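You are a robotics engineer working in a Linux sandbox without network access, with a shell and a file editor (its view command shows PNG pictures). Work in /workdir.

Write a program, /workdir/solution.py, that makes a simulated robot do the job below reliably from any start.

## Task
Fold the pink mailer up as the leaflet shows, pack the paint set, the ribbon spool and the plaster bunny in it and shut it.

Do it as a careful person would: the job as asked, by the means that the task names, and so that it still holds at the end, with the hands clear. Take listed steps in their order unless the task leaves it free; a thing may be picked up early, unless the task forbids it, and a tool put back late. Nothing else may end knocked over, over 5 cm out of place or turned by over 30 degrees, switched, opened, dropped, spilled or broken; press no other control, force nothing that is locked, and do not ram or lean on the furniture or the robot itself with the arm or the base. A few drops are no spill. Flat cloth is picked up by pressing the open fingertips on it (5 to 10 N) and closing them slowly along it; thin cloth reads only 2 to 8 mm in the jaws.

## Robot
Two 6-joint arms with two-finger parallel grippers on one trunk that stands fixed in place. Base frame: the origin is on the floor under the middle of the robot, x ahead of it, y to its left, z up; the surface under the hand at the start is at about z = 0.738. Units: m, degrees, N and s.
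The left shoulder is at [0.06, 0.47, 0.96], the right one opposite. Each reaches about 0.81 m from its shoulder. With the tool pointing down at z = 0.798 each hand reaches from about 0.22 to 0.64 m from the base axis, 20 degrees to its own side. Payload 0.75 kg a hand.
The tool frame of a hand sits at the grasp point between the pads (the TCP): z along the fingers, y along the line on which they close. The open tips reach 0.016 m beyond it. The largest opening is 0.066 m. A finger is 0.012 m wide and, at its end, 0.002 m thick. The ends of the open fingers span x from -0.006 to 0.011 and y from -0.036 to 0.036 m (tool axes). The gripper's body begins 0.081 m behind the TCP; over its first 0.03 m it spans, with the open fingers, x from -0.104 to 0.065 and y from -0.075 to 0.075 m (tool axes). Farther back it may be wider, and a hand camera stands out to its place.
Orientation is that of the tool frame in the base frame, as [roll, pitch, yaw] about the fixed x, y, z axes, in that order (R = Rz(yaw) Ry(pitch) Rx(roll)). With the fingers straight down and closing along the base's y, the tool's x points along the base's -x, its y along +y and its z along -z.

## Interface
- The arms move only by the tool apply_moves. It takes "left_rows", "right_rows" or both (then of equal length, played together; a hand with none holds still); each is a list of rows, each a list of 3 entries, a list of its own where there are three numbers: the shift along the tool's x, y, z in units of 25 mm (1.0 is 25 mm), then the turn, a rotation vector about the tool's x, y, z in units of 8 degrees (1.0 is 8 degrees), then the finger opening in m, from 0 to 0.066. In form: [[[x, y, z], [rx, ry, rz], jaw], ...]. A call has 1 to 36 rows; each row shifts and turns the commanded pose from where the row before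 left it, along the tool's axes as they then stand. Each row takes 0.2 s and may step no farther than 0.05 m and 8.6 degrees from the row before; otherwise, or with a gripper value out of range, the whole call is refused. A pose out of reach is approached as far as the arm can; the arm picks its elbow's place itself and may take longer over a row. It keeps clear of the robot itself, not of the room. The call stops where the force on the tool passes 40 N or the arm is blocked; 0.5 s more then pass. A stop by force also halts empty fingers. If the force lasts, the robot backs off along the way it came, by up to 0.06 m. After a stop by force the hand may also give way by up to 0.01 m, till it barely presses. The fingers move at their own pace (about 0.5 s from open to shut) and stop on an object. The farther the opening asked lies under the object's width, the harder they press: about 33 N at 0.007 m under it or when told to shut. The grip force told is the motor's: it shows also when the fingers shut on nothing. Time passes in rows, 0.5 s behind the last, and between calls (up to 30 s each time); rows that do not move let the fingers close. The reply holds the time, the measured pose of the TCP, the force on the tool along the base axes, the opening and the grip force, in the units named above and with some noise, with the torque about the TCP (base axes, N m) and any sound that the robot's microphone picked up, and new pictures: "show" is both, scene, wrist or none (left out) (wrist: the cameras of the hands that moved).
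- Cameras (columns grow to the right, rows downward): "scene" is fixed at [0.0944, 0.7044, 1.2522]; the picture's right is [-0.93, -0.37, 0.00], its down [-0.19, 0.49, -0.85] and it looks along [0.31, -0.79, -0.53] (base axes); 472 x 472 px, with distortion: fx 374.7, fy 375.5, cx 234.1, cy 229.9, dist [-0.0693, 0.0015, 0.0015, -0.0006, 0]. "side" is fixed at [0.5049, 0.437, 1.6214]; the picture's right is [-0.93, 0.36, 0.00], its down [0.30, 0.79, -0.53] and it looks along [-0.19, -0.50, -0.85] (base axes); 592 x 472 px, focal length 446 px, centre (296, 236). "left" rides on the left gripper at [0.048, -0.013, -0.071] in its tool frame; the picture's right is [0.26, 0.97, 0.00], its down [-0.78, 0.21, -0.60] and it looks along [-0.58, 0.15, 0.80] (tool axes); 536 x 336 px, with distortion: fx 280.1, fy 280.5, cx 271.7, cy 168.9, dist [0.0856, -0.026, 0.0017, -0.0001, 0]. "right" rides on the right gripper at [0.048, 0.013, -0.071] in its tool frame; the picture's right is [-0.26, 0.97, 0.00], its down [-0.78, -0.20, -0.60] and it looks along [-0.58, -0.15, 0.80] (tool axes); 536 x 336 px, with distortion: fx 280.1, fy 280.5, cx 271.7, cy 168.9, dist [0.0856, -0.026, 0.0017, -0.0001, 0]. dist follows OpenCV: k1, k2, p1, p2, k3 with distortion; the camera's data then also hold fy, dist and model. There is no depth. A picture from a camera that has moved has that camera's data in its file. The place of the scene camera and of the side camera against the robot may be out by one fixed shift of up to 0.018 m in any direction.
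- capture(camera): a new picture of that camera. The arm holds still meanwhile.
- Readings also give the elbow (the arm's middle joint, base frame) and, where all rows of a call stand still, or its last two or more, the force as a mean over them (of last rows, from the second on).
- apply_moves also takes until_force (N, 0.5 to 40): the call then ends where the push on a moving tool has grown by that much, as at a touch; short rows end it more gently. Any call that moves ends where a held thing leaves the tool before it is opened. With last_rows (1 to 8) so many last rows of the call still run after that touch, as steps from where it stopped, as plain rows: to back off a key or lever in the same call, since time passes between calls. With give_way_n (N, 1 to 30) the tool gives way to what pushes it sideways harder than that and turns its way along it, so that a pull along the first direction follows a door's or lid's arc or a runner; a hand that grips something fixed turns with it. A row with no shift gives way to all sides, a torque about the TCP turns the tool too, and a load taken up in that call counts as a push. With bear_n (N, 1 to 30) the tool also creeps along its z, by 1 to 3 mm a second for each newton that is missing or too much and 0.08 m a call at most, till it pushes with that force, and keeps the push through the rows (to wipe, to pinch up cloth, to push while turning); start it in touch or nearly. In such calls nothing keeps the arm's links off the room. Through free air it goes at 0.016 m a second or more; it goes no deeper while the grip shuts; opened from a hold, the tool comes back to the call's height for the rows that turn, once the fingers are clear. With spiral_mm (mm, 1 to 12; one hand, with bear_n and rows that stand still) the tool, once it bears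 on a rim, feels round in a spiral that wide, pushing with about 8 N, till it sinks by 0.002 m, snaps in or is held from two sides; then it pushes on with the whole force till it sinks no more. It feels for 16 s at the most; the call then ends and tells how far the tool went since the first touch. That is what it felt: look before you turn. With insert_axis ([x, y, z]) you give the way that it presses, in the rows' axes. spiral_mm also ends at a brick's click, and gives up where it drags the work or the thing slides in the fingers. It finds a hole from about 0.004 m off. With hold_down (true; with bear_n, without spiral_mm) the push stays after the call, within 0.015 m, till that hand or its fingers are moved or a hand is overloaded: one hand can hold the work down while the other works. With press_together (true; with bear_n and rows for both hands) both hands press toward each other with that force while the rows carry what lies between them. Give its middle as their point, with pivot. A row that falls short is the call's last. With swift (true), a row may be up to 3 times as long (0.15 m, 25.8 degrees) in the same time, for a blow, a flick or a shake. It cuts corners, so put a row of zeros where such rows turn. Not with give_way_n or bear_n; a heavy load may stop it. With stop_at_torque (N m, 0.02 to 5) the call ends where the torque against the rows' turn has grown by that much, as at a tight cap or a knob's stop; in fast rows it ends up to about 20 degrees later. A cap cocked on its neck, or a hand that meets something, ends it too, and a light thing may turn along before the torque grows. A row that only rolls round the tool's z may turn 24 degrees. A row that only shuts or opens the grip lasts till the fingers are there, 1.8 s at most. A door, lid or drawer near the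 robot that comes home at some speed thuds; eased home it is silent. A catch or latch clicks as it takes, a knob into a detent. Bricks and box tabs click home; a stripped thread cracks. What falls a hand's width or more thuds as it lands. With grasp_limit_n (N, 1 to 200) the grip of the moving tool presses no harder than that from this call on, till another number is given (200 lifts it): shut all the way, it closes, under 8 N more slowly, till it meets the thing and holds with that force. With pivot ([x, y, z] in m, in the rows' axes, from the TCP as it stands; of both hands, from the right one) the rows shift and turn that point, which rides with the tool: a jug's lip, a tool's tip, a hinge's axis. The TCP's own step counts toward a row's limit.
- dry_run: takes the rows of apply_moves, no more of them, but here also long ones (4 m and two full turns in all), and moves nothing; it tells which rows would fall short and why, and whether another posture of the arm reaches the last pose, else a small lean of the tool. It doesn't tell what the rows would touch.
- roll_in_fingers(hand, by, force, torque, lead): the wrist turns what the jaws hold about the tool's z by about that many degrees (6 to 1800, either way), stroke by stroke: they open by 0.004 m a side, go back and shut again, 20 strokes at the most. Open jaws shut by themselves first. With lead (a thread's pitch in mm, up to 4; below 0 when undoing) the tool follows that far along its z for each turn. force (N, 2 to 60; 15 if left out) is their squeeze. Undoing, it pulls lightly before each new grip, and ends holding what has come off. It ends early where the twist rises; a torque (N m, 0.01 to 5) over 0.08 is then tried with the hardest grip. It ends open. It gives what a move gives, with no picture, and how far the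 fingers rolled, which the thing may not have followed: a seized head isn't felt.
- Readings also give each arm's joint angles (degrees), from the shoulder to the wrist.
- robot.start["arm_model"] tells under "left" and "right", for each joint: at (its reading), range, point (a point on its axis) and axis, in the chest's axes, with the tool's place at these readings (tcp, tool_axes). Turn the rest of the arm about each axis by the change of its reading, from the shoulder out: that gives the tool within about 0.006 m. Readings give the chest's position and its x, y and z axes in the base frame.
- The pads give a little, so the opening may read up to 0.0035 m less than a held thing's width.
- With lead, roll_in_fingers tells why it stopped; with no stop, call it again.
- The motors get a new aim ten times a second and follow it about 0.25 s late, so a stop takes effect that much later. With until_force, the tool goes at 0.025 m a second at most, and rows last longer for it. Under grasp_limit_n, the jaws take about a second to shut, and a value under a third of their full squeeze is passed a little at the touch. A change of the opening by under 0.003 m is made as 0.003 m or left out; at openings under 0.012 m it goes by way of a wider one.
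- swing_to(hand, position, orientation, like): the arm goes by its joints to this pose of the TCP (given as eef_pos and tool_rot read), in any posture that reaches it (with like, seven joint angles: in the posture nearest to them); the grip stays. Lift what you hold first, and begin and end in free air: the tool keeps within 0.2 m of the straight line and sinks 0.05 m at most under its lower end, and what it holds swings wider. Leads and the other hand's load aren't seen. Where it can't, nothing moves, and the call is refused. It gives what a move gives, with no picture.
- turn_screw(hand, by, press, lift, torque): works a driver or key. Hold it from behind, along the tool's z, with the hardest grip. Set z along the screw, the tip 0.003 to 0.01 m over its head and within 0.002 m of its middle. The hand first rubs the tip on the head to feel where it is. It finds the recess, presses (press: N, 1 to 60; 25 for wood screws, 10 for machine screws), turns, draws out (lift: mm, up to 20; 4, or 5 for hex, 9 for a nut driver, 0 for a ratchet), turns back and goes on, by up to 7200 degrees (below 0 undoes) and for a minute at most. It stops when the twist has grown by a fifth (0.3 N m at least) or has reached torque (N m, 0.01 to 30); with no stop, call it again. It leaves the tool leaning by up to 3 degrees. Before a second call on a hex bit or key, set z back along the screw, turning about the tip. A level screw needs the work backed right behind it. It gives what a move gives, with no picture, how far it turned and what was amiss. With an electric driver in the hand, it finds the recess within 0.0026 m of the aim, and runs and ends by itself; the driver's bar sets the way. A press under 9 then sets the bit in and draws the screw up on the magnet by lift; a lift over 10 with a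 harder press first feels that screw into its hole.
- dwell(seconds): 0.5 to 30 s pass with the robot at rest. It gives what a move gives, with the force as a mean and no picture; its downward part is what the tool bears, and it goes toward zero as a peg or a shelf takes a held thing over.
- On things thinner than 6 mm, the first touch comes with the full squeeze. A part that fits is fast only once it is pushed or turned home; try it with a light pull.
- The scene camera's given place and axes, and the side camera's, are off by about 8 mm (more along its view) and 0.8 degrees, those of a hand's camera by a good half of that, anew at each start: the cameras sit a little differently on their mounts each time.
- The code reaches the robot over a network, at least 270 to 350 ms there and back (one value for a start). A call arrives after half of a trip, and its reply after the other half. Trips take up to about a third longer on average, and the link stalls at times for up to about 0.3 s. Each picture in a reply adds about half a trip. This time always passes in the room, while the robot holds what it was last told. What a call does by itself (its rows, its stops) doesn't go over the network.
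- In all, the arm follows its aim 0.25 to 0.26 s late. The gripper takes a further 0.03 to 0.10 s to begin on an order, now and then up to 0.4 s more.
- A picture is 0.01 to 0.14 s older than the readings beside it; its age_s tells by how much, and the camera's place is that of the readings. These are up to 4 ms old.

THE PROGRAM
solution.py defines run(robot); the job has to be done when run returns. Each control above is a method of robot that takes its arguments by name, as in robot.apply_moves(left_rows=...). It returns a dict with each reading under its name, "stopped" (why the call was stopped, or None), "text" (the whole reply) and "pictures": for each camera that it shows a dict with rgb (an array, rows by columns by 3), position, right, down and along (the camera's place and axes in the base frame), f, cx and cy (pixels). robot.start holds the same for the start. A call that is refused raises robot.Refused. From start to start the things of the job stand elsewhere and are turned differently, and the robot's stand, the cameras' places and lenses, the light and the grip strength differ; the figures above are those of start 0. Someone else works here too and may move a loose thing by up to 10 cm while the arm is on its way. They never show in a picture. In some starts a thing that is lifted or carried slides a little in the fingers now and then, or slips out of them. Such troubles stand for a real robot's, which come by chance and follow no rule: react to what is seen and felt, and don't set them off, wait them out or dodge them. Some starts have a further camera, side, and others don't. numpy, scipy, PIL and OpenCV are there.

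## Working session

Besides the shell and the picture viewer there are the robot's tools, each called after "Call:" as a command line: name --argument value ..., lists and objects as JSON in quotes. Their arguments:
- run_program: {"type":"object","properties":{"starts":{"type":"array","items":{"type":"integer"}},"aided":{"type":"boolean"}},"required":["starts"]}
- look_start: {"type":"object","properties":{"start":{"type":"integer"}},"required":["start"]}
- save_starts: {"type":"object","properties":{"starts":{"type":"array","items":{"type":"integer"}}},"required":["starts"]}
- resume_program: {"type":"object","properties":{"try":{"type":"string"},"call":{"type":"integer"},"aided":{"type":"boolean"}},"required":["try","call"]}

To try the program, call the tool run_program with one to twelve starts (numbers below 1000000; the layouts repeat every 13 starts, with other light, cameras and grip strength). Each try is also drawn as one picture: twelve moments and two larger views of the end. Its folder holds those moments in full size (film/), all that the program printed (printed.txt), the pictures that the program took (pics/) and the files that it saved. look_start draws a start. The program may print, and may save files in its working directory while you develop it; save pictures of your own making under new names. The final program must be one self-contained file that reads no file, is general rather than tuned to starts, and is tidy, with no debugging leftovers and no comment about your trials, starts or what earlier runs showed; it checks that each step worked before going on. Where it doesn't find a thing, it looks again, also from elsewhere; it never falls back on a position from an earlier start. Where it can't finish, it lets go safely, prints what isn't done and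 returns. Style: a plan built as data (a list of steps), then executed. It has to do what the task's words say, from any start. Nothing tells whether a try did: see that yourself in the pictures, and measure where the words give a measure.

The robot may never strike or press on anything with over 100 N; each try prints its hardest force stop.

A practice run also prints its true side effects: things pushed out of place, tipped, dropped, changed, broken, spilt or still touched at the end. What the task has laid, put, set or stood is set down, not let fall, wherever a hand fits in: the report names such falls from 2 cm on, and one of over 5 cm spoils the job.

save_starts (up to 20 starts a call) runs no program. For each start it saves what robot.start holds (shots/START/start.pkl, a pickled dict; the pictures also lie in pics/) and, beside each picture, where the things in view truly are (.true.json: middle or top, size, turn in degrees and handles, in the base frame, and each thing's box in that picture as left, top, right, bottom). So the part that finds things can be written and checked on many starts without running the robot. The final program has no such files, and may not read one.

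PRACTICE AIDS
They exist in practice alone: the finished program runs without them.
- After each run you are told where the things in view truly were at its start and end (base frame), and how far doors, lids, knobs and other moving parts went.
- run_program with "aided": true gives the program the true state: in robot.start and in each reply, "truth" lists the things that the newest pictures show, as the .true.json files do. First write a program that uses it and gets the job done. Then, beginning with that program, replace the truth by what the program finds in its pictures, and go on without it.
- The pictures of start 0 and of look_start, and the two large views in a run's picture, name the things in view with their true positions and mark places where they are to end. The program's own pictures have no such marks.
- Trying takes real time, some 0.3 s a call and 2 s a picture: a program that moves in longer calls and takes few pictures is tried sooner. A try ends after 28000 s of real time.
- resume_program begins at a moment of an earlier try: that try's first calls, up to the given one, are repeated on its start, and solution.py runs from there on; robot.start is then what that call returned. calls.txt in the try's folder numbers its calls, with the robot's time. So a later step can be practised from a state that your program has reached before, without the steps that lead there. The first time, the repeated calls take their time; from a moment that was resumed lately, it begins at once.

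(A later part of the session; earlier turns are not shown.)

```bash
cd /workdir && cat src/10_geometry.py src/30_mailer.py src/45_clearance.py src/50_motion.py
```

```text
"""Folds a roll-end mailer, packs three things in it and shuts it.

Lengths are in millimetres and angles in degrees; poses are 4 x 4 matrices. The pose of a
hand is that of its fingertips. The mailer's frame lies on the table under the middle of its
floor: u points from the front wall to the lid, v to the left, w up.
"""
from dataclasses import dataclass, field, replace
from functools import lru_cache
from itertools import product

import cv2
import numpy as np
from scipy import ndimage, optimize
from scipy.spatial import ConvexHull, cKDTree
from scipy.spatial.transform import Rotation

HANDS = ("left", "right")
SIDE = {"left": 1, "right": -1}
OTHER = {"left": "right", "right": "left"}
X, Y, Z = np.eye(3)


class Trouble(Exception):
    """A step did not have the result that it should have."""


# ---------------------------------------------------------------- geometry

def unit(v):
    v = np.asarray(v, float)
    return v / (np.linalg.norm(v, axis=-1, keepdims=True) + 1e-12)


def turn(vector):
    """Rotation matrix of a rotation vector."""
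    return cv2.Rodrigues(np.radians(np.asarray(vector, float)))[0]


def turn_vector(matrix):
    return Rotation.from_matrix(matrix).as_rotvec(degrees=True)


def pose(place=(0, 0, 0), axes=None):
    result = np.eye(4)
    result[:3, 3] = place
    if axes is not None:
        result[:3, :3] = axes
    return result


def inverse(frame):
    return pose(-frame[:3, :3].T @ frame[:3, 3], frame[:3, :3].T)


def carry(frame, points):
    return np.asarray(points, float) @ frame[:3, :3].T + frame[:3, 3]


def turn_about(point, vector):
    axes = turn(vector)
    return pose(point - axes @ np.asarray(point, float), axes)


def level_pose(x, y, z, yaw):
    return pose((x, y, z), turn(yaw * Z))


def yaw_of(frame):
    return np.degrees(np.arctan2(frame[1, 0], frame[0, 0]))


def shifted(frame, by):
    return pose(by) @ frame


def distance(a, b):
    """Shift and turn between two poses."""
    cosine = (np.trace(a[:3, :3].T @ b[:3, :3]) - 1) / 2
    return np.linalg.norm(a[:3, 3] - b[:3, 3]), np.degrees(np.arccos(np.clip(cosine, -1, 1)))


def between(a, b, count):
    """So many evenly spaced poses after a, the last of them b."""
    spin = turn_vector(a[:3, :3].T @ b[:3, :3])
    return [pose(a[:3, 3] + t * (b[:3, 3] - a[:3, 3]), a[:3, :3] @ turn(t * spin))
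            for t in np.arange(1, count + 1) / count]


def sin(angle):
    return np.sin(np.radians(angle))


def cos(angle):
    return np.cos(np.radians(angle))


# ---------------------------------------------------------------- the arms' kinematics

SHOULDER = {hand: np.array([60.0, 470.0 * side, 960.0]) for hand, side in SIDE.items()}
UPPER_ARM, FOREARM, ELBOW_CRANK = 305.9, 300.0, 11.25
TIP_FROM_TCP = pose((2.8, 0, 16))
TIP_FROM_WRIST = np.array([2.8, 0, 215.7])
JOINT_RANGE = np.array([[-172, 172], [-100, 69], [16, 175], [-172, 172], [5, 124], [-173, 173]])


def forward(hand, joints):
    sense = -SIDE[hand]
    axes = turn(sense * joints[0] * Z)
    elbow = SHOULDER[hand] + axes @ turn((joints[1] + ELBOW_CRANK) * Y) @ Z * UPPER_ARM
    axes = axes @ turn((joints[1] + joints[2] - 90) * Y)
    wrist = elbow + axes[:, 0] * FOREARM
    axes = (axes @ turn(sense * joints[3] * X) @ turn(joints[4] * Y)
            @ turn(sense * joints[5] * X) @ turn(90 * Y))
    return pose(wrist + axes @ TIP_FROM_WRIST, axes)


def backward(hand, tip):
    """Joint angles for a pose, elbow up; None if it is too far away."""
    sense = -SIDE[hand]
    span = carry(tip, -TIP_FROM_WRIST) - SHOULDER[hand]
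    reach = np.linalg.norm(span)
    if not 100 < reach < UPPER_ARM + FOREARM:
        return None
    bearing = np.degrees(np.arctan2(span[1], span[0]))
    at_shoulder, at_wrist, from_vertical = np.degrees(np.arccos([
        (UPPER_ARM ** 2 + reach ** 2 - FOREARM ** 2) / (2 * UPPER_ARM * reach),
        (FOREARM ** 2 + reach ** 2 - UPPER_ARM ** 2) / (2 * FOREARM * reach), span[2] / reach]))
    lift, bend = from_vertical - at_shoulder - ELBOW_CRANK, at_shoulder + at_wrist + ELBOW_CRANK
    rest = (turn(bearing * Z) @ turn((lift + bend - 90) * Y)).T @ tip[:3, :3] @ turn(-90 * Y)
    roll, pitch, spin = np.degrees([np.arctan2(rest[1, 0], -rest[2, 0]),
                                    np.arccos(np.clip(rest[0, 0], -1, 1)),
                                    np.arctan2(rest[0, 1], rest[0, 2])])
    return np.array([sense * bearing, lift, bend, sense * roll, pitch, sense * spin])


def within_range(joints):
    return joints is not None and bool(np.all((joints > JOINT_RANGE[:, 0]) & (joints < JOINT_RANGE[:, 1])))


def read_pose(reply, hand):
    axes = Rotation.from_euler("xyz", reply[hand + "_tool_rot"], degrees=True).as_matrix()
    return pose(1000 * np.array(reply[hand + "_eef_pos"]), axes) @ TIP_FROM_TCP


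def read_joints(reply, hand):
    told = np.delete(np.array(reply[hand + "_joint angles"], float), 2)
    finer = backward(hand, read_pose(reply, hand))
    return finer if finer is not None and np.abs(finer - told).max() < 1 else told


# ---------------------------------------------------------------- the mailer

CARD = 3.0


@dataclass
class Panel:
    """A panel's outline in the flat blank and the crease that joins it to its parent."""
    parent: str
    crease: tuple
    axis: tuple
    corners: np.ndarray


def make_panels():
    def panel(parent, crease, axis, corners, flip=(1, 1)):
        flat = np.array(corners, float) * flip
        if flip[0] * flip[1] < 0:
            flat = flat[::-1]
        return Panel(parent, np.array([*crease, CARD / 2]), axis, np.c_[flat, np.full(len(flat), CARD / 2)])

    ear = [(62, 90), (125.5, 90), (124, 120), (110, 145), (66, 145), (62, 141)]
    wing = [(130.7, 81.5), (234.8, 81.5), (214, 142.3), (178.5, 142.3), (165, 134.2), (150.2, 122),
            (140.2, 110), (133.7, 97)]
    panels = {
        "floor": panel(None, (0, 0), Z, [(-59, -93.3), (59, -93.3), (59, 93.3), (-59, 93.3)]),
        "front wall": panel("floor", (-59, 0), Y, [(-127.5, -90), (-59, -90), (-59, 90), (-127.5, 90)]),
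        "back wall": panel("floor", (59, 0), -Y, [(59, -90), (128, -90), (128, 90), (59, 90)]),
        "lid": panel("back wall", (128, 0), -Y, [(128, -81.5), (242.4, -81.5), (242.4, 81.5), (128, 81.5)]),
        "tuck flap": panel("lid", (242.4, 0), -Y, [(242.4, -78.2), (288, -77.5), (299, -71.7), (304.5, -60),
                                                  (304.5, 60), (299, 71.7), (288, 77.5), (242.4, 78.2)])}
    for hand, side in SIDE.items():
        axis, flip = side * X, (1, side)
        panels[hand + " front ear"] = panel("front wall", (0, side * 90), axis, ear, (-1, side))
        panels[hand + " back ear"] = panel("back wall", (0, side * 90), axis, ear, flip)
        panels[hand + " lid wing"] = panel("lid", (0, side * 81.5), axis, wing, flip)
        panels[hand + " outer wall"] = panel("floor", (0, side * 93.3), axis,
                                             [(-60.3, 93.3), (60.3, 93.3), (60.3, 162.3), (-60.3, 162.3)], flip)
        panels[hand + " wall top"] = panel(hand + " outer wall", (0, side * 162.3), axis,
                                           [(-55.5, 162.3), (55.5, 162.3), (55.3, 169), (-55.3, 169)], flip)
        panels[hand + " inner wall"] = panel(hand + " wall top", (0, side * 169), axis,
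                                             [(-55.3, 169), (55.3, 169), (53, 237.2), (-53, 237.2)], flip)
    return panels


PANELS = make_panels()


def panel_frames(folds):
    """For each panel, what takes it from the flat blank to its place at these fold angles."""
    frames = {}
    for name, panel in PANELS.items():
        frames[name] = frames.get(panel.parent, np.eye(4)) @ turn_about(panel.crease, folds.get(name, 0) * panel.axis)
    return frames



@lru_cache(None)
def panel_points(name):
    """Points along a panel's edges and over its face, in the flat blank."""
    corners = PANELS[name].corners
    rim = np.vstack([np.linspace(a, b, int(np.linalg.norm(b - a) / 7) + 1, endpoint=False)
                     for a, b in zip(corners, np.roll(corners, -1, 0))])
    middle = corners.mean(0)
    return np.vstack([rim] + [middle + share * (rim[::skip] - middle) for share, skip in ((0.7, 2), (0.4, 4), (0.1, 12))])


def card_points(folds):
    """Points all over the mailer at these fold angles."""
    return np.vstack([carry(frame, panel_points(name)) for name, frame in panel_frames(folds).items()])

# ---------------------------------------------------------------- keeping the hands clear

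PLATFORM_FRONT, PLATFORM_TOP = 170.0, 833.0
FINGER_SECTIONS = ((0, (-5, 5), 1.5), (-30, (-15, 11.5), 13.6), (-55, (-24, 22), 23), (-70, (-30, 30), 24),
                   (-97, (-30, 30), 25))
BODY_BLOCKS = (((-30, 30), (-75, 75), (-127, -97)), ((-110, -30), (-22, 22), (-162, -115)),
               ((30, 65), (-28, 28), (-127, -88)), ((-36, 36), (-32, 32), (-240, -127)))


class Solid:
    """A union of convex parts, with points all over its surface."""

    def __init__(self, parts):
        self.hulls = [ConvexHull(part) for part in parts]
        shares = np.array([(i, j, 12 - i - j) for i in range(13) for j in range(13 - i)]) / 12
        points = np.vstack([shares @ hull.points[face] for hull in self.hulls for face in hull.simplices])
        corners = np.vstack(parts)
        self.points = np.vstack([corners, points[np.unique(np.round(points / 12), axis=0, return_index=True)[1]]])

    def away(self, points):
        """How far points lie outside, or a little less."""
        return np.min([(points @ hull.equations[:, :3].T + hull.equations[:, 3]).max(-1) for hull in self.hulls], 0)


@lru_cache(None)
def hand_solid(gap):
    fingers = [[(x, side * (gap / 2 + y), z) for z, xs, thick in FINGER_SECTIONS for x in xs for y in (0, thick)]
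               for side in (1, -1)]
    return Solid(fingers + [list(product(*block)) for block in BODY_BLOCKS])


def hands_apart(tips, gaps):
    solids = {hand: hand_solid(round(gaps[hand])) for hand in HANDS}
    return min(solids[hand].away(carry(inverse(tips[hand]) @ tips[other], solids[other].points)).min()
               for hand, other in OTHER.items())


def off_platform(tip, gap):
    points = carry(tip, hand_solid(round(gap)).points)
    return np.maximum(points[:, 0] - PLATFORM_FRONT, points[:, 2] - PLATFORM_TOP).min()

# ---------------------------------------------------------------- moving the arms

OPEN = 66.0
ROW_TIME, MOST_ROWS = 0.2, 36
STIFFNESS = np.array([43, 265, 227, 80, 37, 10.4])


def hand_pose(place, heading=0.0, lean=0.0, twist=0.0):
    """Fingers that lean from straight down so as to point toward the heading.

    The twist is the bearing of the hand's camera from the fingers before they lean.
    """
    down = turn(twist * Z) @ np.diag([1.0, -1, -1])
    return pose(place, turn(lean * np.array([sin(heading), -cos(heading), 0])) @ down)


def backed(tip, by):
    return tip @ pose(-by * Z)


def mirrored(hand, frame):
    """A pose of the left hand as it is, or its mirror image for the right hand."""
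    flip = np.diag([1, SIDE[hand], 1, 1])
    return flip @ frame @ flip


def give(hand, joints, push):
    """By how much the soft joints yield when the fingertips push with this force."""
    if not np.any(push):
        return np.zeros(6)
    levers = np.array([forward(hand, joints + 0.01 * one)[:3, 3] for one in np.eye(6)]) - forward(hand, joints)[:3, 3]
    return np.degrees(levers / 1000 / np.radians(0.01) @ push / STIFFNESS)


@dataclass
class Aim:
    """Where the fingertips are to be, how far open (None: as they are) and how they are to push."""
    pose: np.ndarray
    jaw: float = None
    push: np.ndarray = field(default_factory=lambda: np.zeros(3))

    def toward(self, goal, count):
        jaws = np.linspace(self.jaw, self.jaw if goal.jaw is None else goal.jaw, count + 1)[1:]
        pushes = np.linspace(self.push, goal.push, count + 1)[1:]
        return [Aim(*parts) for parts in zip(between(self.pose, goal.pose, count), jaws, pushes)]


class Arm:
    """One arm's commands. Each joint is led by as much as its friction holds it back."""

    def __init__(self, hand, reading):
        self.hand = hand
        self.jaw = OPEN
        self.restart(reading)
        self.lead = np.array([[-0.3, -1.8, -1.0, -0.3, -0.15, -0.35], [0.3, -0.5, 0.1, 0.35, 0.3, 0.5]])

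    def led(self):
        rising = (1 + self.sense) / 2
        lead = (1 - rising) * self.lead[0] + rising * self.lead[1]
        return forward(self.hand, self.aim + lead + give(self.hand, self.aim, self.push))

    def lead_to(self, joints, aim):
        self.sense = np.clip(self.sense + (joints - self.aim) / 0.04, -1, 1)
        self.aim, self.push = joints, aim.push
        return self.led(), aim.jaw

    def row(self, command, jaw):
        step = TIP_FROM_TCP @ inverse(self.command) @ command @ inverse(TIP_FROM_TCP)
        self.command, self.jaw = command, jaw
        return [(step[:3, 3] / 25).tolist(), (turn_vector(step[:3, :3]) / 8).tolist(), float(jaw) / 1000]

    def restart(self, reading):
        """After a stop the robot goes on from about where the arm has got to."""
        self.aim, self.command = read_joints(reading, self.hand), read_pose(reading, self.hand)
        self.sense, self.push, self.exact = np.zeros(6), np.zeros(3), False

    def learn(self, joints):
        """Adjusts the leads by how far the joints came to rest from their aim, in free air."""
        short = np.clip(self.aim - joints, -0.6, 0.6)
        self.lead[0] += 0.7 * short * (self.sense == -1)
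        self.lead[1] += 0.7 * short * (self.sense == 1)


class Rig:
    """The robot, moved by true poses of its fingertips."""

    def __init__(self, robot):
        self.robot, self.reading = robot, robot.start
        self.calibration = Calibration()
        self.arms = {hand: Arm(hand, robot.start) for hand in HANDS}
        self.fixed_cameras = [name for name in ("scene", "side") if name in robot.start["pictures"]]
        self.heard = ""

    def tip(self, hand):
        return self.calibration.true_pose(hand, read_joints(self.reading, hand))

    def aim(self, hand):
        return self.calibration.true_pose(hand, self.arms[hand].aim)

    def gap(self, hand):
        return 1000 * self.reading[hand + "_finger_gap"]

    def reaches(self, hand, tip):
        return within_range(self.calibration.joints_for(hand, tip))

    def look(self, name):
        picture = Picture(name, self.robot.capture(camera=name)["pictures"][name], self.reading)
        picture.camera = self.calibration.camera(picture)
        return picture

    def anchor(self, hand):
        """Makes the robot's own command known exactly; the hand must be in free air."""
        arm = self.arms[hand]
        tcp = arm.command @ inverse(TIP_FROM_TCP)
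        self.reading = self.robot.swing_to(
            hand=hand, position=(tcp[:3, 3] / 1000).tolist(), like=self.reading[hand + "_joint angles"],
            orientation=Rotation.from_matrix(tcp[:3, :3]).as_euler("xyz", degrees=True).tolist())
        arm.exact = True

    def send(self, commands, rest=0, **options):
        """Plays equally long lists of commands and openings for one hand or both."""
        rows = {hand: [] for hand in commands}
        for stage in zip(*commands.values()):
            count = 1
            for hand, (command, _) in zip(commands, stage):
                shift, spin = distance(self.arms[hand].command, command)
                count = max(count, int(np.ceil(max(shift / 45, spin / 8.4))))
            for hand, (command, jaw) in zip(commands, stage):
                arm = self.arms[hand]
                rows[hand] += [arm.row(part, jaw) for part in between(arm.command, command, count)]
        for hand in commands:
            rows[hand] += [self.arms[hand].row(*commands[hand][-1]) for _ in range(rest)]
        total = len(next(iter(rows.values())))
        for part in np.array_split(np.arange(total), int(np.ceil(total / MOST_ROWS))):
            chunk = {hand + "_rows": rows[hand][part[0]:part[-1] + 1] for hand in rows}
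            self.reading = self.robot.apply_moves(**chunk, **options)
            self.heard += self.reading["text"]
            if self.reading["stopped"] or "out of reach" in self.reading["text"]:
                for hand in commands:
                    self.arms[hand].restart(self.reading)
                raise Trouble(self.reading["stopped"] or "an arm fell short of its aim")

    def room(self, aims, obstacles=None):
        """How far the hands at these aims keep from the robot and the obstacles."""
        tips = {hand: aims[hand].pose if hand in aims else self.tip(hand) for hand in HANDS}
        gaps = {hand: aims[hand].jaw if hand in aims else self.gap(hand) for hand in HANDS}
        room = [hands_apart(tips, gaps)]
        for hand, aim in aims.items():
            joints = self.calibration.joints_for(hand, aim.pose)
            if not within_range(joints):
                return -np.inf
            room.append(off_platform(forward(hand, joints + give(hand, joints, aim.push)), aim.jaw))
            if obstacles is not None:
                room.append(hand_solid(round(aim.jaw)).away(carry(inverse(aim.pose), obstacles)).min())
        return min(room)

    def vet(self, ways):
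        """Refuses ways that an arm cannot go, or on which a hand would meet the robot."""
        room = [self.room(dict(zip(ways, stage))) for stage in zip(*ways.values())]
        if not min(room) > min(3, room[0] - 3):
            raise Trouble("an arm cannot follow its path")

    def move(self, paths, speed=120.0, rest=0, **options):
        """Takes the hands through their lists of aims, in step with each other."""
        ways = {hand: [Aim(self.aim(hand), self.arms[hand].jaw, self.arms[hand].push)] for hand in paths}
        for stage in zip(*paths.values()):
            count = 1
            for hand, goal in zip(paths, stage):
                last = ways[hand][-1]
                shift, spin = distance(last.pose, goal.pose)
                strain = np.abs(give(hand, self.arms[hand].aim, goal.push - last.push)).max()
                count = max(count, int(np.ceil(max(shift / (speed * ROW_TIME), spin / 7, strain))))
            for hand, goal in zip(paths, stage):
                ways[hand] += ways[hand][-1].toward(goal, count)
        ways = {hand: way[1:] for hand, way in ways.items()}
        self.vet(ways)
        self.send({hand: [self.arms[hand].lead_to(self.calibration.joints_for(hand, aim.pose), aim) for aim in way]
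                   for hand, way in ways.items()}, rest, **options)

    def leg(self, hand, start, end):
        """Aims along a straight line on which the wrist turns as its joints would have it."""
        first, last = (self.calibration.joints_for(hand, aim.pose) for aim in (start, end))
        if first is None or last is None:
            return [end]
        count = 1 + int(max(np.abs(last - first).max() / 7, distance(start.pose, end.pose)[0] / 20))
        aims = start.toward(end, count)
        if distance(start.pose, end.pose)[1] > 60:
            for aim, joints in zip(aims, np.linspace(first, last, count + 1)[1:]):
                aim.pose[:3, :3] = self.calibration.true_pose(hand, joints)[:3, :3]
        return aims

    def travel(self, hand, goal, jaw, obstacles):
        """Takes a hand to the goal by the shortest of a few ways round that keeps clear."""
        start, end = Aim(self.aim(hand), max(self.arms[hand].jaw, self.gap(hand))), Aim(goal, jaw)

        def exits(tip):
            places = [tip, *(shifted(tip, by * Z) for by in (30, 80, 160)), *(backed(tip, by) for by in (40, 110))]
            return places + [shifted(place, (-30, 110 * SIDE[hand], 0)) for place in places[:4]]

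        def length(ends):
            return np.linalg.norm(np.diff([tip[:3, 3] for tip in (start.pose, *ends, goal)], axis=0), axis=1).sum()

        def wanted(aim):
            return min(14, *(room - 2 + 0.1 * distance(aim.pose, near.pose)[0] for near, room in tight))

        tight = [(aim, self.room({hand: aim}, obstacles)) for aim in (start, end)]
        for slack in (0, 8):
            for out, back in sorted(product(exits(start.pose), exits(goal)), key=length):
                corners = [start, Aim(out, start.jaw), Aim(back, jaw), end]
                legs = [self.leg(hand, *pair) for pair in zip(corners, corners[1:])]
                if all(self.room({hand: aim}, obstacles) > wanted(aim) - slack for aim in corners + sum(legs, [])):
                    return self.move({hand: [Aim(aim.pose) for aim in legs[0]] + legs[1] + legs[2]}, speed=200)
        raise Trouble(f"the {hand} hand finds no clear way")

    def wait(self, seconds):
        self.reading = self.robot.dwell(seconds=seconds)

    def press_on(self, hand, force):
        self.move({hand: [Aim(self.aim(hand), push=self.arms[hand].push - force * Z)]})

    def settle(self, hand, tolerance=1.5, tries=3):
        """Brings a hand that is in free air onto its aim."""
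        arm = self.arms[hand]
        for attempt in range(tries + 1):
            joints = read_joints(self.reading, hand)
            arm.learn(joints)
            if distance(self.tip(hand), self.aim(hand))[0] <= tolerance or attempt == tries:
                return
            off = np.abs(arm.aim - joints) > 0.12
            arm.sense[off] = np.sign(arm.aim - joints)[off]
            self.send({hand: [(arm.led(), arm.jaw)]}, rest=1)
```

```bash
cd /workdir && cat src/60_bench.py src/70_folding.py
```

```text
# ---------------------------------------------------------------- working on the mailer

PARK = hand_pose((330, 330, 930), -90, 10, 120)
HOOK_LEAN, HOOK_JAW, HOOK_FORCE = 7, 54, 6
TABLE_FRICTION = 0.3


def toward(heading, rise=0):
    return np.array([cos(heading) * cos(rise), sin(heading) * cos(rise), sin(rise)])


def pad_pose(place, heading, lean, twist, gap):
    """A hand whose rear finger, seen along the heading, ends at this place."""
    tip = hand_pose(place, heading, lean, twist)
    return tip @ pose((0, np.sign(tip[:3, 1] @ toward(heading)) * gap / 2, 0))


def grasp(panel, place, bearing, camera, folds):
    """A hand that pinches a panel at that place of the flat blank, reaching in from that bearing,
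    with its camera to the left (1) or the right (-1) of the bearing."""
    across, along = toward(bearing + 90 * camera), -toward(bearing)
    flat = pose((*place, CARD / 2), np.column_stack([across, np.cross(along, across), along]))
    return panel_frames(folds)[panel] @ flat


def lowest(tip, gap):
    return carry(tip, list(product((-5, 5), (-gap / 2 - 1.5, gap / 2 + 1.5), [0])))[:, 2].min()


class Hand:
    """One hand, moved in the mailer's frame. The right hand sees that frame mirrored, so that
    v is positive on each hand's own side and one stroke serves for both."""

    def __init__(self, job, name):
        self.job, self.rig, self.name = job, job.rig, name
        self.flip = np.array([1, SIDE[name], 1])

    @property
    def other(self):
        return self.job.hands[OTHER[self.name]]

    @property
    def tip(self):
        return mirrored(self.name, inverse(self.job.frame) @ self.rig.tip(self.name))

    @property
    def aim(self):
        return mirrored(self.name, inverse(self.job.frame) @ self.rig.aim(self.name))

    @property
    def gap(self):
        return self.rig.gap(self.name)

    def in_room(self, aim):
        aim = aim if isinstance(aim, Aim) else Aim(aim)
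        frame = self.job.frame
        return Aim(frame @ mirrored(self.name, aim.pose), aim.jaw, frame[:3, :3] @ (self.flip * aim.push))

    def follow(self, *aims, speed=60, rest=0, **options):
        """Goes through the aims; if the other hand holds the card down, it bears against the pushes."""
        paths = {self.name: [self.in_room(aim) for aim in aims]}
        holder = self.other.name
        held = self.rig.arms[holder].push
        if held[2] < -10 and (any(aim.push[:2].any() for aim in paths[self.name]) or held[:2].any()):
            paths[holder] = [Aim(self.rig.aim(holder), push=np.r_[-0.6 * aim.push[:2], held[2]])
                             for aim in paths[self.name]]
        self.rig.move(paths, speed, rest, **options)

    def travel(self, goal, jaw=OPEN):
        self.rig.travel(self.name, self.in_room(goal).pose, jaw, self.job.obstacles())

    def settle(self):
        self.rig.settle(self.name)

    def park(self):
        self.rig.travel(self.name, mirrored(self.name, PARK), OPEN, self.job.obstacles())

    def grip(self, jaw):
        self.follow(Aim(self.aim, jaw), rest=2)

    def pinch(self, what):
        self.grip(0)
        if not 1.0 < self.gap < 12:
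            raise Trouble(f"the fingers missed {what}")

    def hold_down(self, place, stance, force=20, jaw=OPEN):
        """Presses the card onto the table with the fingertips."""
        tip = hand_pose((*place, 0), *stance)
        tip = shifted(tip, (CARD - lowest(tip, jaw)) * Z)
        self.travel(shifted(tip, 18 * Z), jaw)
        self.follow(shifted(tip, 6 * Z), speed=40)
        self.settle()
        self.follow(tip, Aim(tip, push=-force * Z), speed=20)

    def let_up(self):
        self.follow(self.tip, shifted(self.tip, 15 * Z), speed=100)

    def crease(self, direction):
        """Presses on that way until the fingertips are at their aim, and gives the crease time to set."""
        push = self.job.frame[:3, :3].T @ self.rig.arms[self.name].push * self.flip
        for _ in range(4):
            short = (self.aim - self.tip)[:3, 3] @ direction
            push = push + np.clip(0.6 * short, 0, 3) * direction
            self.follow(Aim(self.aim, push=push), rest=6)
        if (self.aim - self.tip)[:3, 3] @ direction > 8:
            raise Trouble("the wall does not fold far enough")

    def slide_to(self, place):
        """Slides the mailer to that place by what the fingers pinch or press on."""
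        job, goal = self.job, level_pose(*place[:2], self.job.frame[2, 3], place[2])
        held, down = self.tip, -self.rig.arms[self.name].push[2]
        aim = shifted(held, (self.aim - held)[2, 3] * Z)
        for _ in range(3):
            shift, spin = distance(job.frame, goal)
            if shift < 6 and spin < 2.5:
                return
            way = unit(((goal - job.frame) @ mirrored(self.name, held))[:3, 3])
            push = min(down, 15) * (TABLE_FRICTION * way - Z)
            start, end = (frame @ mirrored(self.name, aim) for frame in (job.frame, goal))
            self.rig.move({self.name: [Aim(start, push=push), Aim(end, push=push), Aim(end, push=-down * Z)]}, 80)
            reached = self.rig.tip(self.name) @ inverse(mirrored(self.name, held))
            job.frame = level_pose(*reached[:2, 3], goal[2, 3], yaw_of(reached))

    def stand_up(self, u, crease, length):
        """Raises a flat panel on this hand's side and pinches it from above.

        One fingertip bears against the panel's edge and lifts it by friction, far enough for
        that finger to get under it.
        """
        def pad(angle, beyond=0.0, above=0.0, gap=HOOK_JAW, lean=HOOK_LEAN):
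            place = (u, crease + beyond, above) + length * toward(90, angle)
            return pad_pose(place, -90, lean, 180, gap)

        def lifting(angles):
            return [Aim(pad(angle, above=0.5), push=-HOOK_FORCE * toward(90, max(angle - 8, 0.75 * angle)))
                    for angle in angles]

        self.travel(pad(0, 3.5, 25, OPEN))
        self.follow(pad(0, 3.5, 7, OPEN), speed=50)
        self.settle()
        for _ in range(5):
            height = lowest(self.tip, OPEN)
            if height < 0.9:
                break
            self.follow(shifted(self.aim, -max(0.7, 0.8 * (height - 0.2)) * Z), speed=20)
        self.follow(Aim(self.aim, HOOK_JAW), rest=1)
        self.follow(Aim(shifted(self.aim, 2.5 * Y), push=-HOOK_FORCE * Y))
        self.follow(*lifting((0, 4)), speed=3)
        self.follow(*lifting((8, 14, 20)), speed=10)
        self.follow(*lifting((30, 40, 50)), speed=25, rest=5)
        self.follow(pad(50), pad(50, 25), pad(22, 9, 13), pad(22, 9, -16))
        self.follow(*[Aim(pad(angle, 0, -17, lean=HOOK_LEAN * (64 - angle) / 42), push=-Y) for angle in (22, 35, 50, 64)],
                    Aim(hand_pose((u, crease, length - 20), twist=180), 14),
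                    hand_pose((u, crease, length - 30), twist=180), speed=40)
        self.pinch("the raised panel")


# ---------------------------------------------------------------- folding

BACK_WALL_PLACE, FRONT_WALL_PLACE, WORK_PLACE = (318, 102, 24), (395, 40, -8), (382, 30, 0)
OVERFOLD = 148
END = {"front": -1, "back": 1}


def ear_grasp(end, wall, ear, reach=24, slant=45):
    return grasp(f"left {end} ear", (92 * END[end], 90 + reach), 90 - slant * END[end], 1,
                 {f"{end} wall": wall, f"left {end} ear": ear})


def lid_grasp(wall, slope, place=(220, 40), bearing=45):
    return grasp("lid", place, bearing, 1, {"back wall": wall, "lid": slope - wall})


def take_ear(job, end):
    job.left.stand_up(90 * END[end], 90, 55)
    job.expect({f"left {end} ear": 87})


def raise_back_wall(job):
    left, right = job.left, job.right
    right.hold_down((88, 70), (-80, 40, 100))
    job.locate()
    take_ear(job, "back")
    right.let_up()
    right.park()
    left.slide_to(BACK_WALL_PLACE)
    right.hold_down((-52, 33), (-67, 40, -67))
    job.locate()
    job.save("ear")
    left.grip(14)
    left.follow(ear_grasp("back", 0, 90))
    left.pinch("the ear")
    left.follow(*[ear_grasp("back", wall, ear) for wall, ear in
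                  ((20, 80), (40, 60), (60, 35), (80, 0), (95, -30), (105, -45))], rest=10)
    left.follow(*[ear_grasp("back", wall, ear) for wall, ear in ((85, -25), (70, -10))])
    left.grip(50)
    job.expect(back_wall=52, left_back_ear=0)
    left.follow(backed(left.aim, 50))
    left.travel(lid_grasp(52, 52, (200, 165), 60))
    left.follow(lid_grasp(52, 52, (200, 120), 60), lid_grasp(52, 52, (220, 100)), lid_grasp(52, 52))
    left.pinch("the lid")
    for wall, slope, force in ((70, 52, 4), (90, 50, 5), (120, 50, 6), (OVERFOLD, 52, 9)):
        left.follow(Aim(lid_grasp(wall, slope), push=force * toward(0, wall + 90)), speed=40)
    left.crease(toward(0, OVERFOLD + 90))
    left.follow(*[lid_grasp(wall, slope) for wall, slope in ((130, 44), (110, 37), (88, 32))])
    job.expect(back_wall=80, lid=-54, left_back_ear=-22, right_back_ear=-22)
    left.grip(40)
    left.follow(lid_grasp(82, 27, (220, 115)), lid_grasp(82, 27, (192, 115), 95))
    left.pinch("the lid's wing")
    right.let_up()
    right.park()
    left.slide_to(FRONT_WALL_PLACE)
    left.grip(40)
    left.follow(backed(left.aim, 45))
    left.park()


def raise_front_wall(job):
    left, right = job.left, job.right
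    job.locate()
    right.hold_down((-88, 60), (-90, 30, 90))
    job.locate()
    take_ear(job, "front")
    right.let_up()
    right.hold_down((30, 40), (0, 0, 0))
    job.locate()
    job.save("ear2")
    left.grip(14)
    left.follow(ear_grasp("front", 0, 90))
    left.pinch("the ear")
    for wall, ear in ((20, 80), (40, 60), (60, 35), (80, 5), (100, -25), (125, -45), (OVERFOLD, -50)):
        job.expect(front_wall=wall, left_front_ear=ear)
        left.follow(Aim(ear_grasp("front", wall, ear), push=6 * (wall > 130) * toward(180, wall + 90)))
    left.crease(toward(180, OVERFOLD + 90))
    left.follow(*[ear_grasp("front", wall, ear) for wall, ear in ((130, -40), (110, -30), (90, -25))])
    job.expect(front_wall=90, left_front_ear=-25, right_front_ear=-25)
    left.grip(40)
    left.follow(backed(left.aim, 50))
    left.park()


def ear_top_grasp(end, wall, ear):
    return grasp(f"left {end} ear", (103 * END[end], 120), 90 - 80 * END[end], 1,
                 {f"{end} wall": wall, f"left {end} ear": ear})


def fold_ear(job, side, end):
    hand, name = job.hands[side], f"{side} {end} ear"
    wall, ear = job.folds[f"{end} wall"], max(job.folds[name], -15)
    hand.travel(backed(ear_top_grasp(end, wall, ear), 45), 50)
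    hand.follow(ear_top_grasp(end, wall, ear))
    hand.pinch("the ear")
    hand.follow(*[ear_top_grasp(end, *angles) for angles in np.linspace((wall, ear), (88, 153), 9)], rest=20)
    hand.follow(*[ear_top_grasp(end, 88, ear) for ear in (135, 115, 95)])
    hand.grip(25)
    job.expect({name: 90})
    hand.follow(backed(hand.aim, 45))


def side_folds(outer, roll):
    return {"left outer wall": outer, "left wall top": roll / 2, "left inner wall": roll / 2}


def straddle(outer, inner):
    """The hand whose two fingertips are at these places (v, w) across the side wall."""
    span = np.subtract(inner, outer)
    lean = np.degrees(np.arctan2(span[1], -span[0]))
    return Aim(hand_pose((0, *(outer + span / 2)), -90, lean, 180), min(OPEN, np.linalg.norm(span)))


def hold_front_wall(hand):
    tip = grasp("front wall", (-103, 42), 145, 1, {"front wall": 88})
    hand.travel(backed(tip, 45), 30)
    hand.follow(tip)
    hand.pinch("the front wall")
    hand.follow(Aim(tip, push=-8 * Z))


def roll_side_wall(job, side):
    hand = job.hands[side]

    def inner_grasp(outer, roll):
        return grasp("left inner wall", (0, 206), 90, 1, side_folds(outer, roll))

    hand.stand_up(0, 165, 72.2)
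    hand.follow(inner_grasp(0, 90), inner_grasp(2, 118), rest=15)
    hand.follow(*[inner_grasp(*angles) for angles in ((25, 97), (45, 77), (58, 63), (72, 48))], rest=15)
    hand.follow(inner_grasp(56, 55), inner_grasp(40, 60))
    hand.grip(30)
    job.expect({f"{side} outer wall": 40, f"{side} wall top": 30, f"{side} inner wall": 30})
    hand.follow(backed(hand.aim, 50))
    job.save("side")
    start = straddle((195, 35), (152, 85))
    hand.travel(start.pose)
    hand.follow(start, straddle((150, 35), (107, 85)), straddle((130, 46), (87, 96)), straddle((110, 54), (64, 101)))
    for angle in (-35, -15, 0, 15, 30, 45, 60, 75, 85):
        inner = (85 - 50 * cos(angle), 72 - 50 * sin(angle))
        hand.follow(straddle((95, min(55, inner[1])), inner), speed=30)
    hand.grip(0)
    job.wait(1)
    hand.grip(30)
    job.expect({f"{side} outer wall": 90, f"{side} wall top": 90, f"{side} inner wall": 90})
```

```bash
cd /workdir && cat dev/devkit.py dev/exphead.py dev/exp.py mk out dev/design.py
```

```text
# ================= dev only
import pickle, os, traceback
np.set_printoptions(precision=1,suppress=True,linewidth=220)
class Spy:
    """logs calls"""
    def __init__(s,robot,n=0):
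        s.r=robot; s.start=robot.start; s.Refused=robot.Refused; s.n=n; s.log=[]; s.T={}; s.seen={}; s.note(robot.start); s.rig=None
    def note(s,rep):
        for t in rep.get('truth',[]): k=t['name'].replace('pink mailer ',''); s.T[k]=t; s.seen[k]=s.n
    def __getattr__(s,name):
        f=getattr(s.r,name)
        def call(**kw):
            rep=f(**kw); s.n+=1; s.note(rep)
            s.log.append(dict(n=s.n,call=name,rep={k:v for k,v in rep.items() if k!='pictures'},arms={h:(a.aim.copy(),a.sense.copy(),a.command.copy()) for h,a in s.rig.arms.items()}))
            for l in rep['text'].split('\n'):
                if not l.startswith(('t:','left_','right_','chest','taken','truth')) and 'joints allow' not in l: print('   !',s.n,l[:260])
            return rep
        return call
    def box(s):
        m=s.T['pink mailer']; return level_pose(*(1000*np.array(m['centre'])-[0,0,1.5]),m['yaw']+90)
    def folds(s,fresh=False): return {k:t['now'] for k,t in s.T.items() if 'now' in t and (not fresh or s.seen[k]==s.n)}
    def say(s):
        if 'pink mailer' not in s.T: return ''
        m=s.T['pink mailer']
        now={'@':f"{round(1000*m['centre'][0])},{round(1000*m['centre'][1])},{m['yaw']+90:.0f}",'t':str(m['tilt']),**{''.join(w[0] for w in k.split()).upper():str(round(a)) for k,a in sorted(s.folds().items())}}
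        old=s.__dict__.get('said',{}); s.said=now
        return ' '.join(k+v for k,v in now.items() if old.get(k,'0')!=v)
def dump_state(rig,name,**extra):
    pickle.dump(dict(n=rig.robot.n,values=rig.calibration.values,arms={h:dict(a.__dict__) for h,a in rig.arms.items()},cams=rig.fixed_cameras,T=rig.robot.T,reading={k:v for k,v in rig.reading.items() if k!='pictures'},**extra),open(f'state_{name}.pkl','wb'))
    print('== state',name,'at call',rig.robot.n)
def make_rig(robot,state=None):
    if state: robot.start.update({k:v for k,v in state['reading'].items() if k not in robot.start})
    spy=Spy(robot,state['n'] if state else 0); rig=Rig(spy); spy.rig=rig
    if state:
        rig.calibration.values=state['values']; rig.fixed_cameras=state['cams']
        for h,a in rig.arms.items(): a.__dict__.update(state['arms'][h])
        for k,t in state['T'].items():
            if k not in spy.T and 'truth' in robot.start: spy.T[k]=t; spy.seen[k]=0
    return rig
FAKE=False
class DevJob:
    def __init__(s,rig,st):
        s.rig=rig; s.spy=rig.robot; s.frame=st.get('B',rig.calibration.blank); s.OFF=st.get('OFF',s.frame@inverse(s.spy.box()))
        s.folds=st.get('folds',{}); s.hands={h:Hand(s,h) for h in HANDS}; s.left,s.right=s.hands.values()
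    def locate(s):
        if FAKE: return
        old=s.frame; s.frame=s.OFF@s.spy.box(); s.frame[2,3]=old[2,3]; d=distance(old,s.frame)
        if d[0]>2 or d[1]>1.5: print('  locate off',np.array(d))
    def obstacles(s): return carry(s.frame,card_points(s.folds))
    def save(s,name):
        if not FAKE: dump_state(s.rig,name,B=s.frame,OFF=s.OFF,folds=s.folds)
    def expect(s,d={},**k): s.folds.update(d); s.folds.update({a.replace('_',' '):b for a,b in k.items()})
    def wait(s,t): s.rig.reading=s.spy.dwell(seconds=t); print('  wait',t,s.spy.say())
_follow=Hand.follow
def follow(s,*a,**k):
    _follow(s,*a,**k); import sys
    f=sys._getframe(1)
    if f.f_code.co_name in('hold_down','let_up') and k.get('speed')!=20 or f.f_code.co_name=='stand_up' and k.get('speed') not in(25,40): return
    A=s.aim[:3,3]; print(s.job.spy.n,s.name[0],f.f_code.co_name[:5],*np.round(A).astype(int),'e',*np.round(s.tip[:3,3]-A).astype(int),'g',round(s.gap,1),s.job.spy.say())
Hand.follow=follow
def run(robot):
    global rig,spy,job
    st=pickle.load(open('/workdir/runs/'+STATE,'rb')); rig=make_rig(robot,st); spy=rig.robot; job=DevJob(rig,st)
    try: body(job)
    except Exception: print(traceback.format_exc()[-400:])
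    pickle.dump(spy.log,open('log.pkl','wb')); print('\n'*3000)
STATE='037_start9/state_held.pkl'
def body(job):
    job.locate(); hand=job.left
    hand.stand_up(0, 165, 72.2); job.save('up')
    def G(o,a,b,r=12): return grasp("left inner wall",(0,169+r),90,1,{"left outer wall":o,"left wall top":a,"left inner wall":b})
    hand.grip(14); hand.follow(G(0,10,80)); hand.pinch('x')
    for a,b,f in ((20,80,3),(40,60,6),(60,45,9),(80,30,10),(100,15,10)):
        hand.follow(Aim(G(2,a,b),push=-f*Y),speed=20,rest=3)
    hand.follow(G(25,70,25),G(50,60,15),G(72,45,5),rest=10); hand.follow(G(40,55,15)); hand.grip(30)
    job.expect(left_outer_wall=38,left_wall_top=50,left_inner_wall=15)
    hand.follow(backed(hand.aim,75)); job.save('side')
    start = straddle((200, 44), (168, 76))
    hand.travel(start.pose,45)
    hand.follow(start, straddle((163, 42), (131, 74)), straddle((134, 50), (102, 82)), straddle((113, 52), (81, 82)))
    for inner in ((60,77),(56,62),(58,48),(66,36),(76,30),(83,28)):
        hand.follow(straddle((96, min(54, inner[1])), inner), speed=20)
    hand.grip(0)
    hand.follow(hand.tip); hand.grip(50); job.wait(1)
#!/bin/bash
cd /workdir; cat src/[1-7]* dev/devkit.py dev/exphead.py dev/exp.py > solution.py; python3 dev/fake.py
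#!/bin/bash
d=$(ls -dt /workdir/runs/*/ | head -1); echo $d; grep -v '^$' $d/printed.txt | cut -c1-${1:-240}
import sys; sys.path.insert(0,'/workdir')
import solution as S, numpy as np, cv2
PTS={}
for n,p in S.PANELS.items():
    c=p.corners; e=[a+(b-a)*t for a,b in zip(c,np.roll(c,-1,0)) for t in np.linspace(0,1,int(np.linalg.norm(b-a)/5)+2)]
    g=[(x,y,1.5) for x in np.arange(c[:,0].min(),c[:,0].max(),16) for y in np.arange(c[:,1].min(),c[:,1].max(),16) if cv2.pointPolygonTest(c[:,:2].astype(np.float32),(float(x),float(y)),False)>0]
    PTS[n]=np.array(e+g)
PARTS=['f','f','rail','D405','cam','wrist']
def ab(n): return ''.join(w[0] for w in n.split()).upper()
def clr(T,gap,folds):
    """clearance of a hand (mailer frame) from each raised panel"""
    sol=S.hand_solid(round(gap)); out={}; I=S.inverse(T)
    for n,F in S.panel_frames(folds).items():
        P=S.carry(F,PTS[n])
        if P[:,2].max()<5: continue
        P=S.carry(I,P); d=[(P@h.equations[:,:3].T+h.equations[:,3]).max(-1).min()-1.5 for h in sol.hulls]
        out[ab(n)+'.'+PARTS[int(np.argmin(d))]]=min(d)
    P=S.carry(T,sol.points[sol.points[:,2]<-20]); out['table']=P[:,2].min()
    return out
from solution import *
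from scipy.optimize import differential_evolution
FRAME=[level_pose(382,30,739,0)]
def margins(hands,folds,touch={}):
    """hands: name -> (pose in the hand's own mirrored frame, gap, push)"""
    B=FRAME[0]; out={}; tips={}; g={}
    for h,(T,gap,push) in hands.items():
        T=mirrored(h,T); tips[h],g[h]=B@T,gap; q=backward(h,tips[h])
        if q is None: out[h[0]+':far']=-40-(np.linalg.norm(carry(tips[h],-TIP_FROM_WRIST)-SHOULDER[h])-600); continue
        m=np.minimum(q-JOINT_RANGE[:,0],JOINT_RANGE[:,1]-q); out[f'{h[0]}:J{m.argmin()+1}']=2*m.min(); out[h[0]+':q3']=q[2]-32
        out[h[0]+':platform']=off_platform(forward(h,q+give(h,q,B[:3,:3]@(np.array([1,SIDE[h],1])*push))),gap)-6
        for k,v in clr(T,gap,folds).items():
            if k!='table' and not (k.endswith('.f') and k[:-2] in touch.get(h,())): out[h[0]+':'+k]=v
        out[h[0]+':table']=carry(T,hand_solid(round(gap)).points[hand_solid(round(gap)).points[:,2]<-50])[:,2].min()-3
    if len(hands)>1: out['hands']=hands_apart(tips,g)-4
    return out
def worst(stages):
    w={}
    for i,st in enumerate(stages):
        for k,v in margins(*st).items():
            if v<w.get(k,(1e9,))[0]: w[k]=(v,i)
    return w
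def show(stages,n=6): print('  '.join(f'{k}={v:.0f}@{i}' for k,(v,i) in sorted(worst(stages).items(),key=lambda e:e[1])[:n]))
def optimise(make,x0,extra=lambda x:0,sd=10,it=22,n=24,seed=0):
    rng=np.random.default_rng(seed); m=np.array(x0,float); C=np.eye(len(m))*np.square(sd); best=(1e9,m)
    def cost(x):
        v=np.array([v for v,_ in worst(make(*x)).values()]); return 2*np.log(np.exp(-v/2).sum()+np.exp(-11))+extra(x)
    for _ in range(it):
        xs=rng.multivariate_normal(m,C,n); c=np.array([cost(x) for x in xs]); o=np.argsort(c)[:n//4]
        if c[o[0]]<best[0]: best=c[o[0]],xs[o[0]]
        d=xs[o]-m; C=0.7*C+0.3*d.T@d/len(o); m=xs[o].mean(0)
    x=np.round(best[1]); print(x.astype(int).tolist(),round(-best[0],1),end='  '); show(make(*x)); return x
def holder(u,v,heading,lean,flip=0,jaw=66,f=20):
    T=hand_pose((u,v,0),heading,lean,heading+180*flip); return shifted(T,(3-lowest(T,jaw))*Z),jaw,-f*Z
```

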